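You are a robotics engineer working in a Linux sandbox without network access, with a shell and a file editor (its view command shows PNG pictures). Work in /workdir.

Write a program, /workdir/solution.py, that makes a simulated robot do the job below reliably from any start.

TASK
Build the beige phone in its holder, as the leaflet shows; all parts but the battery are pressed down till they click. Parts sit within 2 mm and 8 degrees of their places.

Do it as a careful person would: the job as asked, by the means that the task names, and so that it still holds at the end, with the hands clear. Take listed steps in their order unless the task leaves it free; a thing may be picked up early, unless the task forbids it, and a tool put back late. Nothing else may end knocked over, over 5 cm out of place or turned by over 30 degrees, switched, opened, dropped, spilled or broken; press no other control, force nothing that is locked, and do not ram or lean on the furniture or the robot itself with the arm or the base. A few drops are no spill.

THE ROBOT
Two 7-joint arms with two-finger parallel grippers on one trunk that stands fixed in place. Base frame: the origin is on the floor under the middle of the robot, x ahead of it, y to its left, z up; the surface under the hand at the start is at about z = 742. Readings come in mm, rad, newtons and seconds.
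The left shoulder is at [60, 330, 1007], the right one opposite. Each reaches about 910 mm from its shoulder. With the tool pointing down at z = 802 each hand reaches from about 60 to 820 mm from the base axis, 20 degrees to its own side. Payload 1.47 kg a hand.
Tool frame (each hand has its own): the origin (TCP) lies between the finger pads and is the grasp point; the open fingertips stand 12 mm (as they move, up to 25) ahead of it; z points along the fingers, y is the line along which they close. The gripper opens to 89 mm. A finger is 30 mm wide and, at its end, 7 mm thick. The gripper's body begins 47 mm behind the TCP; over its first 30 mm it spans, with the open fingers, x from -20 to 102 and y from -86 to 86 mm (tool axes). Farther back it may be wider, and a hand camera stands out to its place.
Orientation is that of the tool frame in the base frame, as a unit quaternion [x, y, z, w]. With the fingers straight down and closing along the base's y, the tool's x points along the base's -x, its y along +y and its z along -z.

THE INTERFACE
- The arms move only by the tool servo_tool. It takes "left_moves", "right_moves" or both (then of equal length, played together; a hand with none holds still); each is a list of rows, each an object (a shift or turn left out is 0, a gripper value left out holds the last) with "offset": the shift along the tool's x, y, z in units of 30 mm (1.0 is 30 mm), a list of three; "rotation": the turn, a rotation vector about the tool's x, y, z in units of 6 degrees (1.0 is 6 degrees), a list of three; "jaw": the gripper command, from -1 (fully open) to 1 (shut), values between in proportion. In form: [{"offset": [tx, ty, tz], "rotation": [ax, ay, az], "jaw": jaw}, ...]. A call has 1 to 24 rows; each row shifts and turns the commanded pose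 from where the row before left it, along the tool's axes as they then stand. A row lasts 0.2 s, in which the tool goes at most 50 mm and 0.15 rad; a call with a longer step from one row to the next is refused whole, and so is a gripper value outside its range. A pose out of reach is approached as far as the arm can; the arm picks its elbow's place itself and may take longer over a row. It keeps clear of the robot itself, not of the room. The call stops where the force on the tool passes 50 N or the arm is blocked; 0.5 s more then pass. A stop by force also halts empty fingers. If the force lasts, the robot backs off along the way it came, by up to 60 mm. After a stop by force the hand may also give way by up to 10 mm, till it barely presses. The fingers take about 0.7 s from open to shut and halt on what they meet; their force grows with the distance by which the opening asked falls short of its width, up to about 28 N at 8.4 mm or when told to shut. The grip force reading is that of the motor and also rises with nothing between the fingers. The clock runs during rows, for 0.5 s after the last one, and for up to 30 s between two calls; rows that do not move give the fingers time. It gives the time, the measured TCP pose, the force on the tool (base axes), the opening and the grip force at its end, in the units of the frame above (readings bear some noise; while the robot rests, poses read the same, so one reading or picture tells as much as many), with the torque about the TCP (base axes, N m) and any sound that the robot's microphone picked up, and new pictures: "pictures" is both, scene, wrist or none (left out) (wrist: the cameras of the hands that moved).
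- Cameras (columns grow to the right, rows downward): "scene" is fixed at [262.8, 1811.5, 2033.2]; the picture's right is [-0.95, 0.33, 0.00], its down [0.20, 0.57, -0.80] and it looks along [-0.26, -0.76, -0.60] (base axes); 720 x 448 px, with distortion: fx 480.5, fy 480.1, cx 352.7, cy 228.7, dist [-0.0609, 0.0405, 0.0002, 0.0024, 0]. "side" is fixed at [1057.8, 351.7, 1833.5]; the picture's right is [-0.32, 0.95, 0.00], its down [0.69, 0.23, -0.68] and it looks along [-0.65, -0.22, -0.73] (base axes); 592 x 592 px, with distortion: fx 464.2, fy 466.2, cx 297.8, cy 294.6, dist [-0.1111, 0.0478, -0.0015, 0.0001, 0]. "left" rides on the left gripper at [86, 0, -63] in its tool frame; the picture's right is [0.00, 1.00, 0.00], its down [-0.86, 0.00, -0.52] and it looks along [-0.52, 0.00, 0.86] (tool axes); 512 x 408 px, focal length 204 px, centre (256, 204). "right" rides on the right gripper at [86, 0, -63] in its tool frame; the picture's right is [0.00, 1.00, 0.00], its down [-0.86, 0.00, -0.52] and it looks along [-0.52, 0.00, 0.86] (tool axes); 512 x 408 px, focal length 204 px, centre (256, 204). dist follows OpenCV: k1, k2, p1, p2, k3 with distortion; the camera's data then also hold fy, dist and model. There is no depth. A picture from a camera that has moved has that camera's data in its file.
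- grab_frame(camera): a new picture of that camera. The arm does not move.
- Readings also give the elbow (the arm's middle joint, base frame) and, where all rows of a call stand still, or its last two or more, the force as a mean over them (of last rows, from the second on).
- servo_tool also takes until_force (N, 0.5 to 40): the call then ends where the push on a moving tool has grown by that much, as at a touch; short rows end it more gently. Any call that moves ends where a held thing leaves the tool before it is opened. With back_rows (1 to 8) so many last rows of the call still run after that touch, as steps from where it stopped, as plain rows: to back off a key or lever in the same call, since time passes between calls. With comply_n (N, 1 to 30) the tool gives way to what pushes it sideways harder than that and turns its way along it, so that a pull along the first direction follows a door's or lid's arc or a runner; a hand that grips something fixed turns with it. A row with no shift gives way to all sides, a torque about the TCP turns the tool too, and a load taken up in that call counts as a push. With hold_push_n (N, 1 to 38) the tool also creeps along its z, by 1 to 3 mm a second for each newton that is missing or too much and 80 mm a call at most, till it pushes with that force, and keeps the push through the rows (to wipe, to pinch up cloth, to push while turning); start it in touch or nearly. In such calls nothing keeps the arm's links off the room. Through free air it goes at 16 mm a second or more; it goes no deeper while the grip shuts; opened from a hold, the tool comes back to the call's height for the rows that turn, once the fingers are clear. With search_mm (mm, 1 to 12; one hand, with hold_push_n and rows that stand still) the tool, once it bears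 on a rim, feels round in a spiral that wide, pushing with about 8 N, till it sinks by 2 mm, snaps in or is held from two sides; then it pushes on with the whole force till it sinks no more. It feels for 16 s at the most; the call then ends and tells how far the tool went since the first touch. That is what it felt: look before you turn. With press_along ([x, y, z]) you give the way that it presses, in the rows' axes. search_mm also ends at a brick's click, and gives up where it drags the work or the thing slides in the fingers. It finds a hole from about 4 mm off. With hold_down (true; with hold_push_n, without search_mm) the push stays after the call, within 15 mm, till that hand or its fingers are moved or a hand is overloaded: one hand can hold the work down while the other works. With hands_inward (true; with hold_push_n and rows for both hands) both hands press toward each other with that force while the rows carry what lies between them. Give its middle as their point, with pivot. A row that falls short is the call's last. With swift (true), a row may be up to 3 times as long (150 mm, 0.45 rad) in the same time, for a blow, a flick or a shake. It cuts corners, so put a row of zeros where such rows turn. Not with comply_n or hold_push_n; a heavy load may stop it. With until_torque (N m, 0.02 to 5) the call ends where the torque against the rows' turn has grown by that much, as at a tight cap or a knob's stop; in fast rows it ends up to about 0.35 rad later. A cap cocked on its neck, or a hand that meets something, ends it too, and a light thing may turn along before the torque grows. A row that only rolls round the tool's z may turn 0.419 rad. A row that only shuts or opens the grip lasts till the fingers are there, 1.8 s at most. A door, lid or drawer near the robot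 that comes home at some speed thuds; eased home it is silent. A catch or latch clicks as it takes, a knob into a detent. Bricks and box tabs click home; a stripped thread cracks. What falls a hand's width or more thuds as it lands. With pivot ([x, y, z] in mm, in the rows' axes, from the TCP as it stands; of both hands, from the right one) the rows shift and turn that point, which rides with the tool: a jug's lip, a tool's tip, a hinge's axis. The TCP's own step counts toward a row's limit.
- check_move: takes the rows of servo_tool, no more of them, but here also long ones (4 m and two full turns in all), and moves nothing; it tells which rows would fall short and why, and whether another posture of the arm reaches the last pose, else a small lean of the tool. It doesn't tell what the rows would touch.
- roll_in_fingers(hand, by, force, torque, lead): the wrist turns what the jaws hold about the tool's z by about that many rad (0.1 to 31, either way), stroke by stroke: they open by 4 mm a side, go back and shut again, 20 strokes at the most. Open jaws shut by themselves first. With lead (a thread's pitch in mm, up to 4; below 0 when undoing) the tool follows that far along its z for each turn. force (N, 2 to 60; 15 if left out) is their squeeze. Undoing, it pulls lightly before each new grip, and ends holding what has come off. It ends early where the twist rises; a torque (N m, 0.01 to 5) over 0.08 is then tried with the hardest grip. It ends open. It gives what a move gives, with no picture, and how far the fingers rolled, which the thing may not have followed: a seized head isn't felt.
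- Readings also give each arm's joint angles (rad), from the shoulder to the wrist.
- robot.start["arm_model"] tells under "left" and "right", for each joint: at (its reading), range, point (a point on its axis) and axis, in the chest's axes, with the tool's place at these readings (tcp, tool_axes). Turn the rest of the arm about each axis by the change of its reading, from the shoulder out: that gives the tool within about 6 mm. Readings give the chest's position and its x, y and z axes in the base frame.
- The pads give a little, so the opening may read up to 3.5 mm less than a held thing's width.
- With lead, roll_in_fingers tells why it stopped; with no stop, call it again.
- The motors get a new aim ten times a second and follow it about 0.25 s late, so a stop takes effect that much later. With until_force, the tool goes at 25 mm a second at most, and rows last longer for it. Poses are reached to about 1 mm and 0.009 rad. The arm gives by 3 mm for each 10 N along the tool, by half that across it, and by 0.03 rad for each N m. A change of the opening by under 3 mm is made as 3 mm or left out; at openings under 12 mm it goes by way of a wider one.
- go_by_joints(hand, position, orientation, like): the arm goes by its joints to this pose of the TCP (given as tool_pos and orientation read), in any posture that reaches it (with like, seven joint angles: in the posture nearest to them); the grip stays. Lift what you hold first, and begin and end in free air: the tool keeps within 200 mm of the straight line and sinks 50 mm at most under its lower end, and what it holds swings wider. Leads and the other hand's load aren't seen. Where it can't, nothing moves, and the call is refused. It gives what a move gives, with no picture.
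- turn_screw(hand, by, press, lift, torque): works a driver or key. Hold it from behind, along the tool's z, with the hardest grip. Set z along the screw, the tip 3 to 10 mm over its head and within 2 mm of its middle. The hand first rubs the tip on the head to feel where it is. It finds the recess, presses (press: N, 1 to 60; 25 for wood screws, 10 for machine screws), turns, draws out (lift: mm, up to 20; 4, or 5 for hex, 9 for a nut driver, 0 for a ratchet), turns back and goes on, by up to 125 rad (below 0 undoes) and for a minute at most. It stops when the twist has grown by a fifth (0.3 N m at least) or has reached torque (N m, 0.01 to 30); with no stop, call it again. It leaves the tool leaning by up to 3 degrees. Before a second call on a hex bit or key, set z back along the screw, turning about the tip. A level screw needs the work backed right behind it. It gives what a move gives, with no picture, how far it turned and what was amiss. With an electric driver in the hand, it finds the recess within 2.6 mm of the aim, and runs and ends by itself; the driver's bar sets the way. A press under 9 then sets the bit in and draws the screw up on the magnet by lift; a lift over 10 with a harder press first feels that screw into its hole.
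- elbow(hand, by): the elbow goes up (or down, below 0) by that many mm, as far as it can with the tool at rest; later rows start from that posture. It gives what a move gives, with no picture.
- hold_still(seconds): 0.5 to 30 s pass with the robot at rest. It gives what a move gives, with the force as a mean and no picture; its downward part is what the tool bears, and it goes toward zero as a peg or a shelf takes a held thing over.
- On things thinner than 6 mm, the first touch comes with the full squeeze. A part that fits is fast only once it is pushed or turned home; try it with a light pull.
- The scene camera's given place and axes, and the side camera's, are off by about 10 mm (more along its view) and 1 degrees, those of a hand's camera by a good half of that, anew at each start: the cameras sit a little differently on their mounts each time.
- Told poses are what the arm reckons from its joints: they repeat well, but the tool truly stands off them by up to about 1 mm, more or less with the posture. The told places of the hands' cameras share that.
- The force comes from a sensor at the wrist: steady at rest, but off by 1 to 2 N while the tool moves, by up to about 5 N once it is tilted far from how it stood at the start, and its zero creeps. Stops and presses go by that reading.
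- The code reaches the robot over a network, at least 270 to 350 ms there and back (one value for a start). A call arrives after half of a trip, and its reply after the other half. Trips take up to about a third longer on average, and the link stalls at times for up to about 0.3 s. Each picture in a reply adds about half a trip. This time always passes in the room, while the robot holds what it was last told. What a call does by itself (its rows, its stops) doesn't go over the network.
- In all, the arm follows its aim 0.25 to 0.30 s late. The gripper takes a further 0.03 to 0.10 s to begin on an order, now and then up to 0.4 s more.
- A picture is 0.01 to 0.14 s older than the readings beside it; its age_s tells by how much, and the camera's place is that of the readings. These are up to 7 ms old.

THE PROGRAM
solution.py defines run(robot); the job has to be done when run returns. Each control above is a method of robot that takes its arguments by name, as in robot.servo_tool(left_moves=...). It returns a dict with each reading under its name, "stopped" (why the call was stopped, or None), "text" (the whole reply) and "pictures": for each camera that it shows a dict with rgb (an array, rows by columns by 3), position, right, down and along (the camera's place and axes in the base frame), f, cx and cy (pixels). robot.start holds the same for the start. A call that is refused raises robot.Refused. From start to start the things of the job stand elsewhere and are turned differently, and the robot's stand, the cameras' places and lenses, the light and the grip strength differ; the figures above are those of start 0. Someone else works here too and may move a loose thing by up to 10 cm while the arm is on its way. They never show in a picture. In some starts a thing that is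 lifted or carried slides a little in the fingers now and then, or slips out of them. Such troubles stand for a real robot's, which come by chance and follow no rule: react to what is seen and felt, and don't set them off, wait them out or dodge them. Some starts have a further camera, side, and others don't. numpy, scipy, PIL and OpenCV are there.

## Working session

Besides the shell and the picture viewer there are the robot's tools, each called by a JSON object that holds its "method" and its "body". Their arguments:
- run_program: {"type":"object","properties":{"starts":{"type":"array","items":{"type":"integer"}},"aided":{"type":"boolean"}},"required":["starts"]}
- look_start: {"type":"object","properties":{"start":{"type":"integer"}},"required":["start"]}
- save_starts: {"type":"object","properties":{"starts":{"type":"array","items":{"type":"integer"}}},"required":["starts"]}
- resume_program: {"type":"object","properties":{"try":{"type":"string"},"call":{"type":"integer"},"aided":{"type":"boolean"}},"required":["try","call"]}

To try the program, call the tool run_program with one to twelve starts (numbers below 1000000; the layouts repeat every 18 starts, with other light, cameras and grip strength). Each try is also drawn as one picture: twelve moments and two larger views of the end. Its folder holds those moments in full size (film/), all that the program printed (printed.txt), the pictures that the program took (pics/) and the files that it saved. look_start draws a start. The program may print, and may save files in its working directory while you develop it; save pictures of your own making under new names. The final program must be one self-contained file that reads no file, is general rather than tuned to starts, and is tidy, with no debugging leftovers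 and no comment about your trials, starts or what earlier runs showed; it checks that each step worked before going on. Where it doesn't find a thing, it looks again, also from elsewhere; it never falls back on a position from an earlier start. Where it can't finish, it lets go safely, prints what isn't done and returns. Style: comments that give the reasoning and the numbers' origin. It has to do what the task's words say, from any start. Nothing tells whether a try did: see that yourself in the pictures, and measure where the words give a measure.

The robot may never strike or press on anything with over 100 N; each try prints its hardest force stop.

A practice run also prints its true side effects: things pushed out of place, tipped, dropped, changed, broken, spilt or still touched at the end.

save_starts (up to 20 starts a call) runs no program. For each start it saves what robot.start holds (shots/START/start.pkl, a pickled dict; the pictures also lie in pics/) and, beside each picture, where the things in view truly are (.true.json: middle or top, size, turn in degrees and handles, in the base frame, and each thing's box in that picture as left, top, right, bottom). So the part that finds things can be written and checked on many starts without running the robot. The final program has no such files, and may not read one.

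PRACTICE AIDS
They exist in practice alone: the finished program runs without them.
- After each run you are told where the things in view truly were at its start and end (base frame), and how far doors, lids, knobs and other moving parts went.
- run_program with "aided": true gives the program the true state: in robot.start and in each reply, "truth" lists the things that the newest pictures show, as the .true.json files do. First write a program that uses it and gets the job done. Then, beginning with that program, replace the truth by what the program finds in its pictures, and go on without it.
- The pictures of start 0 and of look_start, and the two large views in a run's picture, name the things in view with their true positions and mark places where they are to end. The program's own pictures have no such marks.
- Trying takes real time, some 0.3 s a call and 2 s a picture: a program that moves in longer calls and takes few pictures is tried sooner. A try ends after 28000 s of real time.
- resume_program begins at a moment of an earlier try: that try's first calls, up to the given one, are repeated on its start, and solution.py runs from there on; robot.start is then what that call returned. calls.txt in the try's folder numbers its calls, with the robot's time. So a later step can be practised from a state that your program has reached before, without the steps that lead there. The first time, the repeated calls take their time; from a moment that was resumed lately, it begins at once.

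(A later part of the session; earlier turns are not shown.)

View /workdir/v/a.png

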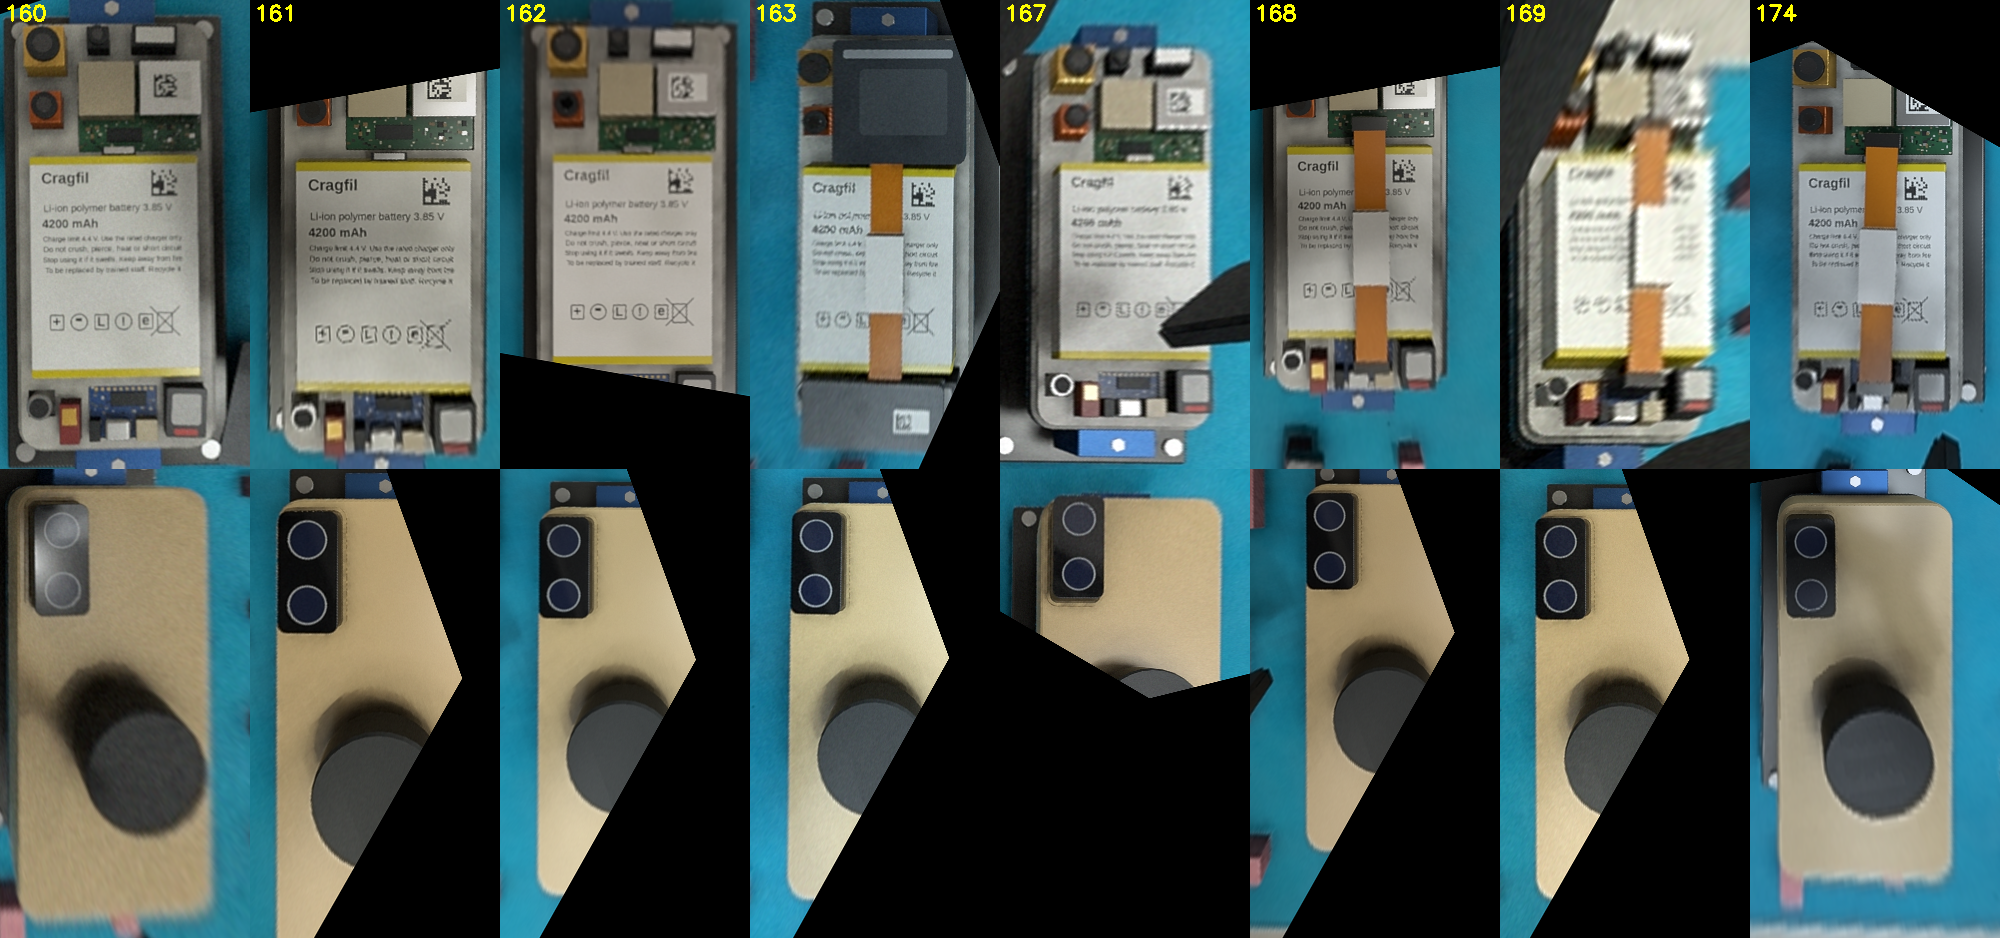

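View /workdir/runs/037_start168/film.png

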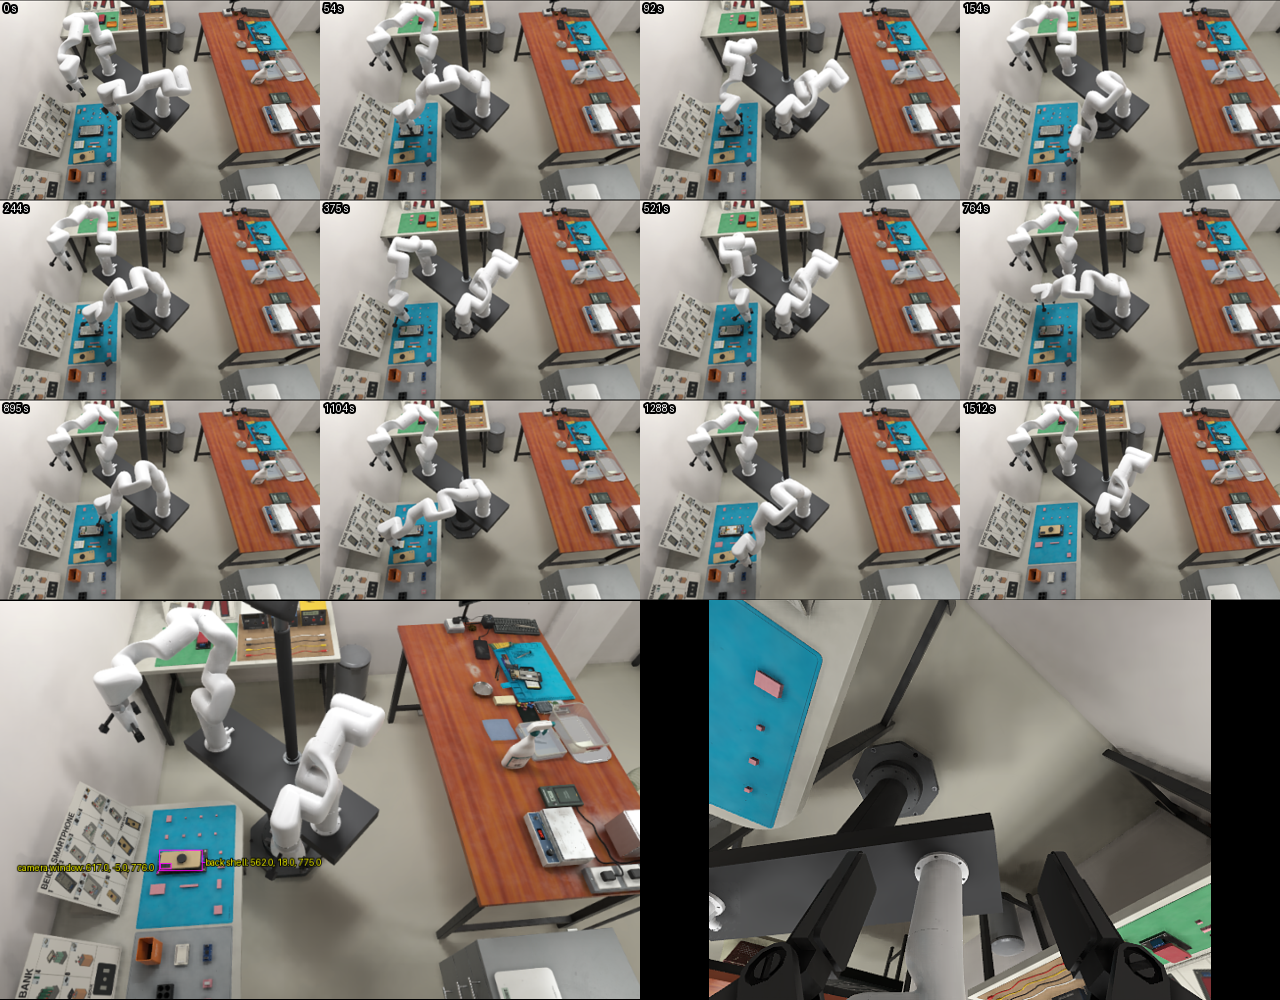

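{"method": "run_program", "body": {"starts": [177,182,195,200,271828,500003,731415,999331]}}

```text
start 177: the program ran to its end; ended at 1582 s after 745 calls; force stops 0; side effects: none; picture: runs/038_start177/film.png
truly, at the start (base frame, mm): new battery middle [803.0, 67.0, 752.0], turned -135.0 degrees; new main board middle [548.0, -116.0, 744.0], turned -129.0 degrees; port board middle [716.0, -93.0, 744.0], turned -115.0 degrees; earpiece middle [533.0, -20.0, 745.0], turned -139.0 degrees; main camera middle [631.0, -25.0, 746.0], turned 136.0 degrees; wide camera middle [553.0, 61.0, 745.0], turned 88.0 degrees; headphone socket middle [498.0, 60.0, 752.0], turned -135.0 degrees; vibration motor middle [388.0, 65.0, 744.0], turned -158.0 degrees; speaker box middle [481.0, 106.0, 745.0], turned -140.0 degrees; flex cable middle [715.0, 127.0, 745.0], turned 55.0 degrees; upper cover middle [465.0, 6.0, 746.0], turned -43.0 degrees; lower cover middle [644.0, 289.0, 743.0], turned -73.0 degrees; back shell middle [851.0, 144.0, 751.0], turned 48.0 degrees; camera window middle [620.0, 205.0, 747.0], turned -115.0 degrees
truly, at the end (base frame, mm): new battery middle [660.0, 61.0, 768.0], turned -135.0 degrees; new main board middle [694.0, 14.0, 768.0], turned -135.0 degrees; port board middle [622.0, 97.0, 768.0], turned -135.0 degrees; main camera middle [730.0, 24.0, 769.0], turned 135.0 degrees; speaker box middle [608.0, 80.0, 768.0], turned -135.0 degrees; flex cable middle [657.0, 58.0, 770.0], turned 46.0 degrees; upper cover middle [699.0, 10.0, 770.0], turned -136.0 degrees; lower cover middle [624.0, 98.0, 770.0], turned -134.0 degrees; back shell middle [668.0, 53.0, 775.0], turned -135.0 degrees; camera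 window middle [723.0, 31.0, 776.0], turned -134.0 degrees

start 182: the program ran to its end; ended at 1503 s after 721 calls; force stops 0; side effects: none; picture: runs/038_start182/film.png
truly, at the start (base frame, mm): new battery middle [772.0, -35.0, 752.0], turned -136.0 degrees; new main board middle [460.0, -151.0, 751.0], turned -156.0 degrees; port board middle [645.0, -195.0, 744.0], turned -143.0 degrees; earpiece middle [576.0, -186.0, 745.0], turned -163.0 degrees; front camera middle [486.0, 14.0, 745.0], turned 70.0 degrees; main camera middle [372.0, -78.0, 746.0], turned 55.0 degrees; wide camera middle [448.0, -214.0, 745.0], turned -15.0 degrees; headphone socket middle [463.0, -46.0, 752.0], turned -135.0 degrees; speaker box middle [486.0, 74.0, 745.0], turned -135.0 degrees; flex cable middle [663.0, 36.0, 745.0], turned -138.0 degrees; upper cover middle [675.0, 255.0, 745.0], turned -71.0 degrees; lower cover middle [854.0, 54.0, 743.0], turned 58.0 degrees; back shell middle [772.0, 105.0, 751.0], turned -47.0 degrees; camera window middle [561.0, 83.0, 748.0], turned -169.0 degrees
truly, at the end (base frame, mm): new battery middle [625.0, -45.0, 768.0], turned -135.0 degrees; flex cable middle [622.0, -48.0, 770.0], turned -136.0 degrees; lower cover middle [588.0, -8.0, 770.0], turned -135.0 degrees; back shell middle [633.0, -53.0, 775.0], turned -135.0 degrees; camera window middle [687.0, -75.0, 776.0], turned -134.0 degrees

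start 195: the program ran to its end; ended at 1449 s after 725 calls; force stops 0; side effects: none; picture: runs/038_start195/film.png
truly, at the start (base frame, mm): new battery middle [803.0, 67.0, 752.0], turned -135.0 degrees; new main board middle [548.0, -116.0, 744.0], turned -129.0 degrees; port board middle [716.0, -93.0, 744.0], turned -115.0 degrees; earpiece middle [533.0, -20.0, 745.0], turned -139.0 degrees; main camera middle [631.0, -25.0, 746.0], turned 136.0 degrees; wide camera middle [553.0, 61.0, 745.0], turned 88.0 degrees; headphone socket middle [498.0, 60.0, 752.0], turned -135.0 degrees; vibration motor middle [388.0, 65.0, 744.0], turned -158.0 degrees; speaker box middle [481.0, 106.0, 745.0], turned -140.0 degrees; flex cable middle [715.0, 127.0, 745.0], turned 55.0 degrees; upper cover middle [465.0, 6.0, 746.0], turned -43.0 degrees; lower cover middle [644.0, 289.0, 743.0], turned -73.0 degrees; back shell middle [851.0, 144.0, 751.0], turned 48.0 degrees; camera window middle [620.0, 205.0, 747.0], turned -115.0 degrees
truly, at the end (base frame, mm): new battery middle [660.0, 61.0, 768.0], turned -135.0 degrees; flex cable middle [657.0, 58.0, 770.0], turned 44.0 degrees; upper cover middle [699.0, 10.0, 770.0], turned -135.0 degrees; lower cover middle [624.0, 98.0, 770.0], turned -135.0 degrees; back shell middle [668.0, 53.0, 775.0], turned -135.0 degrees; camera window middle [723.0, 30.0, 776.0], turned -135.0 degrees

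start 200: the program ran to its end; ended at 1451 s after 701 calls; force stops 0; side effects: none; picture: runs/038_start200/film.png
truly, at the start (base frame, mm): new battery middle [772.0, -35.0, 752.0], turned -136.0 degrees; new main board middle [460.0, -151.0, 751.0], turned -156.0 degrees; port board middle [645.0, -195.0, 744.0], turned -143.0 degrees; earpiece middle [576.0, -186.0, 745.0], turned -163.0 degrees; front camera middle [486.0, 14.0, 745.0], turned 70.0 degrees; main camera middle [372.0, -78.0, 746.0], turned 55.0 degrees; wide camera middle [448.0, -214.0, 745.0], turned -15.0 degrees; headphone socket middle [463.0, -46.0, 752.0], turned -135.0 degrees; speaker box middle [486.0, 74.0, 745.0], turned -135.0 degrees; flex cable middle [663.0, 36.0, 745.0], turned -138.0 degrees; upper cover middle [675.0, 255.0, 745.0], turned -71.0 degrees; lower cover middle [854.0, 54.0, 743.0], turned 58.0 degrees; back shell middle [772.0, 105.0, 751.0], turned -47.0 degrees; camera window middle [561.0, 83.0, 748.0], turned -169.0 degrees; leaflet middle [869.0, -208.0, 873.0], turned -135.0 degrees
truly, at the end (base frame, mm): new battery middle [625.0, -45.0, 768.0], turned -135.0 degrees; new main board middle [658.0, -92.0, 768.0], turned -135.0 degrees; flex cable middle [622.0, -48.0, 770.0], turned -135.0 degrees; upper cover middle [663.0, -96.0, 770.0], turned -135.0 degrees; lower cover middle [588.0, -8.0, 770.0], turned -135.0 degrees; back shell middle [633.0, -53.0, 775.0], turned -135.0 degrees; camera window middle [687.0, -75.0, 776.0], turned -134.0 degrees

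start 271828: the program ran to its end; ended at 1497 s after 719 calls; force stops 0; side effects: none; picture: runs/038_start271828/film.png
truly, at the start (base frame, mm): new battery middle [670.0, 115.0, 752.0], turned -90.0 degrees; new main board middle [617.0, -221.0, 744.0], turned -83.0 degrees; port board middle [623.0, -131.0, 744.0], turned -84.0 degrees; main camera middle [407.0, -222.0, 746.0], turned -71.0 degrees; wide camera middle [395.0, -96.0, 745.0], turned 103.0 degrees; headphone socket middle [460.0, -105.0, 752.0], turned -90.0 degrees; speaker box middle [555.0, -67.0, 745.0], turned -75.0 degrees; flex cable middle [574.0, 109.0, 748.0], turned 34.0 degrees; upper cover middle [423.0, -161.0, 745.0], turned -30.0 degrees; lower cover middle [478.0, 136.0, 743.0], turned 171.0 degrees; back shell middle [617.0, 235.0, 751.0], turned 72.0 degrees; camera window middle [435.0, -11.0, 749.0], turned -118.0 degrees; charger board middle [465.0, 360.0, 757.0], turned -90.0 degrees; contact frame middle [555.0, 360.0, 748.0], turned -90.0 degrees; case sleeve middle [655.0, 350.0, 785.0], turned -90.0 degrees; dust stopper middle [460.0, 460.0, 750.0], turned -90.0 degrees
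truly, at the end (base frame, mm): new battery middle [574.0, 10.0, 768.0], turned -90.0 degrees; flex cable middle [574.0, 6.0, 770.0], turned 89.0 degrees; upper cover middle [637.0, 1.0, 770.0], turned -90.0 degrees; lower cover middle [522.0, 10.0, 770.0], turned -89.0 degrees; back shell middle [585.0, 10.0, 775.0], turned -90.0 degrees; camera window middle [640.0, 32.0, 776.0], turned -89.0 degrees; charger board middle [465.0, 360.0, 757.0], turned -90.0 degrees; dust stopper middle [460.0, 520.0, 750.0], turned -90.0 degrees; contact frame middle [555.0, 360.0, 748.0], turned -90.0 degrees; lithium cell middle [560.0, 595.0, 774.0], turned 110.0 degrees; cell carrier middle [600.0, 490.0, 754.0], turned -90.0 degrees; case sleeve middle [655.0, 350.0, 785.0], turned -90.0 degrees; lithium cell middle [560.0, 645.0, 774.0], turned 70.0 degrees; lithium cell middle [620.0, 595.0, 774.0], turned -10.0 degrees; lithium cell middle [560.0, 695.0, 774.0], turned 30.0 degrees; lithium cell middle [620.0, 645.0, 774.0], turned -50.0 degrees

start 500003: the program ran to its end; ended at 1448 s after 693 calls; force stops 0; side effects: none; picture: runs/038_start500003/film.png
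truly, at the start (base frame, mm): new battery middle [737.0, 70.0, 752.0], turned -131.0 degrees; new main board middle [405.0, -87.0, 744.0], turned -138.0 degrees; port board middle [463.0, -69.0, 744.0], turned -141.0 degrees; earpiece middle [600.0, -69.0, 745.0], turned -142.0 degrees; main camera middle [537.0, -7.0, 746.0], turned -77.0 degrees; wide camera middle [429.0, -18.0, 745.0], turned 74.0 degrees; headphone socket middle [428.0, 60.0, 752.0], turned -135.0 degrees; speaker box middle [460.0, 9.0, 748.0], turned -149.0 degrees; flex cable middle [447.0, 99.0, 745.0], turned -138.0 degrees; upper cover middle [635.0, 242.0, 745.0], turned -132.0 degrees; lower cover middle [680.0, 291.0, 743.0], turned -18.0 degrees; back shell middle [772.0, 185.0, 751.0], turned -139.0 degrees; camera window middle [501.0, 178.0, 749.0], turned -135.0 degrees; leaflet middle [782.0, -118.0, 873.0], turned -136.0 degrees
truly, at the end (base frame, mm): new battery middle [589.0, 61.0, 768.0], turned -135.0 degrees; new main board middle [623.0, 14.0, 768.0], turned -135.0 degrees; flex cable middle [587.0, 58.0, 770.0], turned -135.0 degrees; upper cover middle [628.0, 10.0, 770.0], turned -134.0 degrees; lower cover middle [553.0, 98.0, 770.0], turned -135.0 degrees; back shell middle [598.0, 53.0, 775.0], turned -135.0 degrees; camera window middle [652.0, 30.0, 776.0], turned -136.0 degrees

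start 731415: the program ran to its end; ended at 1509 s after 716 calls; force stops 0; side effects: none; picture: runs/038_start731415/film.png
truly, at the start (base frame, mm): new battery middle [766.0, 105.0, 752.0], turned -139.0 degrees; new main board middle [678.0, -73.0, 744.0], turned -100.0 degrees; port board middle [532.0, -43.0, 744.0], turned -147.0 degrees; earpiece middle [581.0, -26.0, 745.0], turned -162.0 degrees; main camera middle [623.0, 21.0, 749.0], turned -117.0 degrees; wide camera middle [411.0, 137.0, 745.0], turned 172.0 degrees; headphone socket middle [463.0, 95.0, 752.0], turned -135.0 degrees; speaker box middle [598.0, 217.0, 745.0], turned -160.0 degrees; flex cable middle [592.0, 291.0, 746.0], turned -114.0 degrees; upper cover middle [699.0, 299.0, 745.0], turned -20.0 degrees; lower cover middle [460.0, 32.0, 743.0], turned 121.0 degrees; back shell middle [862.0, 191.0, 751.0], turned -134.0 degrees; camera window middle [515.0, 169.0, 749.0], turned -131.0 degrees; charger board middle [795.0, 421.0, 757.0], turned -135.0 degrees
truly, at the end (base frame, mm): new battery middle [625.0, 97.0, 768.0], turned -135.0 degrees; new main board middle [658.0, 49.0, 768.0], turned -135.0 degrees; flex cable middle [622.0, 94.0, 770.0], turned -135.0 degrees; upper cover middle [663.0, 45.0, 770.0], turned -135.0 degrees; back shell middle [633.0, 88.0, 775.0], turned -135.0 degrees; camera window middle [687.0, 66.0, 776.0], turned -136.0 degrees

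start 999331: the program ran to its end; ended at 1430 s after 708 calls; force stops 0; side effects: none; picture: runs/038_start999331/film.png
truly, at the start (base frame, mm): new battery middle [767.0, 96.0, 752.0], turned -130.0 degrees; new main board middle [673.0, -87.0, 744.0], turned -113.0 degrees; port board middle [728.0, -39.0, 743.0], turned -115.0 degrees; earpiece middle [506.0, -5.0, 745.0], turned -132.0 degrees; main camera middle [519.0, 255.0, 746.0], turned -28.0 degrees; headphone socket middle [463.0, 96.0, 752.0], turned -135.0 degrees; speaker box middle [534.0, 181.0, 745.0], turned -137.0 degrees; flex cable middle [476.0, -95.0, 745.0], turned 49.0 degrees; upper cover middle [615.0, 356.0, 745.0], turned -48.0 degrees; lower cover middle [599.0, 256.0, 747.0], turned 55.0 degrees; back shell middle [870.0, 175.0, 751.0], turned 40.0 degrees; camera window middle [492.0, 166.0, 747.0], turned -148.0 degrees
truly, at the end (base frame, mm): new battery middle [625.0, 97.0, 768.0], turned -135.0 degrees; new main board middle [658.0, 50.0, 768.0], turned -135.0 degrees; port board middle [587.0, 132.0, 768.0], turned -137.0 degrees; flex cable middle [622.0, 94.0, 770.0], turned 45.0 degrees; upper cover middle [663.0, 45.0, 770.0], turned -136.0 degrees; lower cover middle [588.0, 133.0, 770.0], turned -135.0 degrees; back shell middle [633.0, 89.0, 775.0], turned -135.0 degrees; camera window middle [687.0, 66.0, 776.0], turned -135.0 degrees
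```

```bash
cd /workdir; wc -c runs/038_*/printed.txt | tail -1; python3 verify.py 038 177:668,53 182:633,-53 195:668,53 200:633,-53 271828:585,10,-90 500003:598,53 731415:633,88 999331:633,89; cmp solution.py final_036.py && echo same; grep -nEi "open\(|print\(|pickle|truth|start [0-9]|trial|debug" solution.py
```

```text
0 total
same
1006:        # The free climb often ends level too, and nearer to the truth.
1551:        # The fingertips trail, and start 4 mm behind whatever of the part is high enough to meet them.
2123:        print(f'Stopped because {trouble}. Not fitted:', ', '.join(part.name for part in job.loose_parts()))
```

View /workdir/v/a.png

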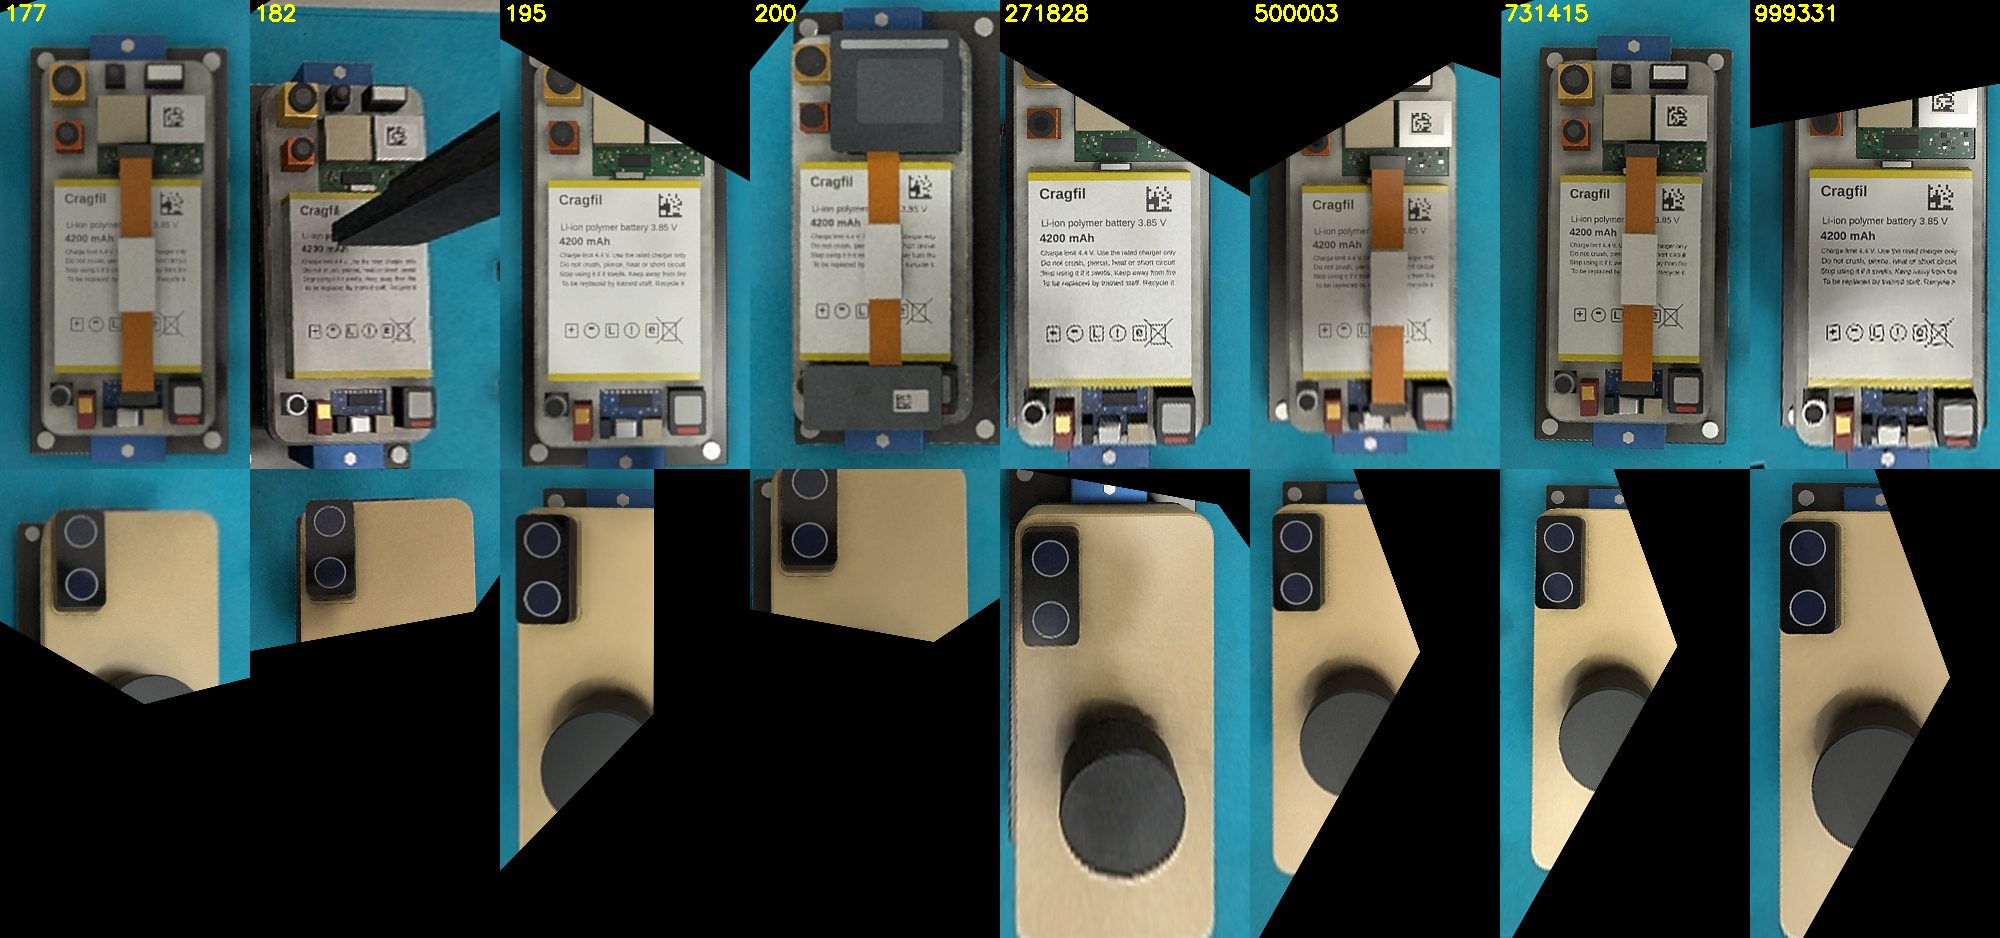

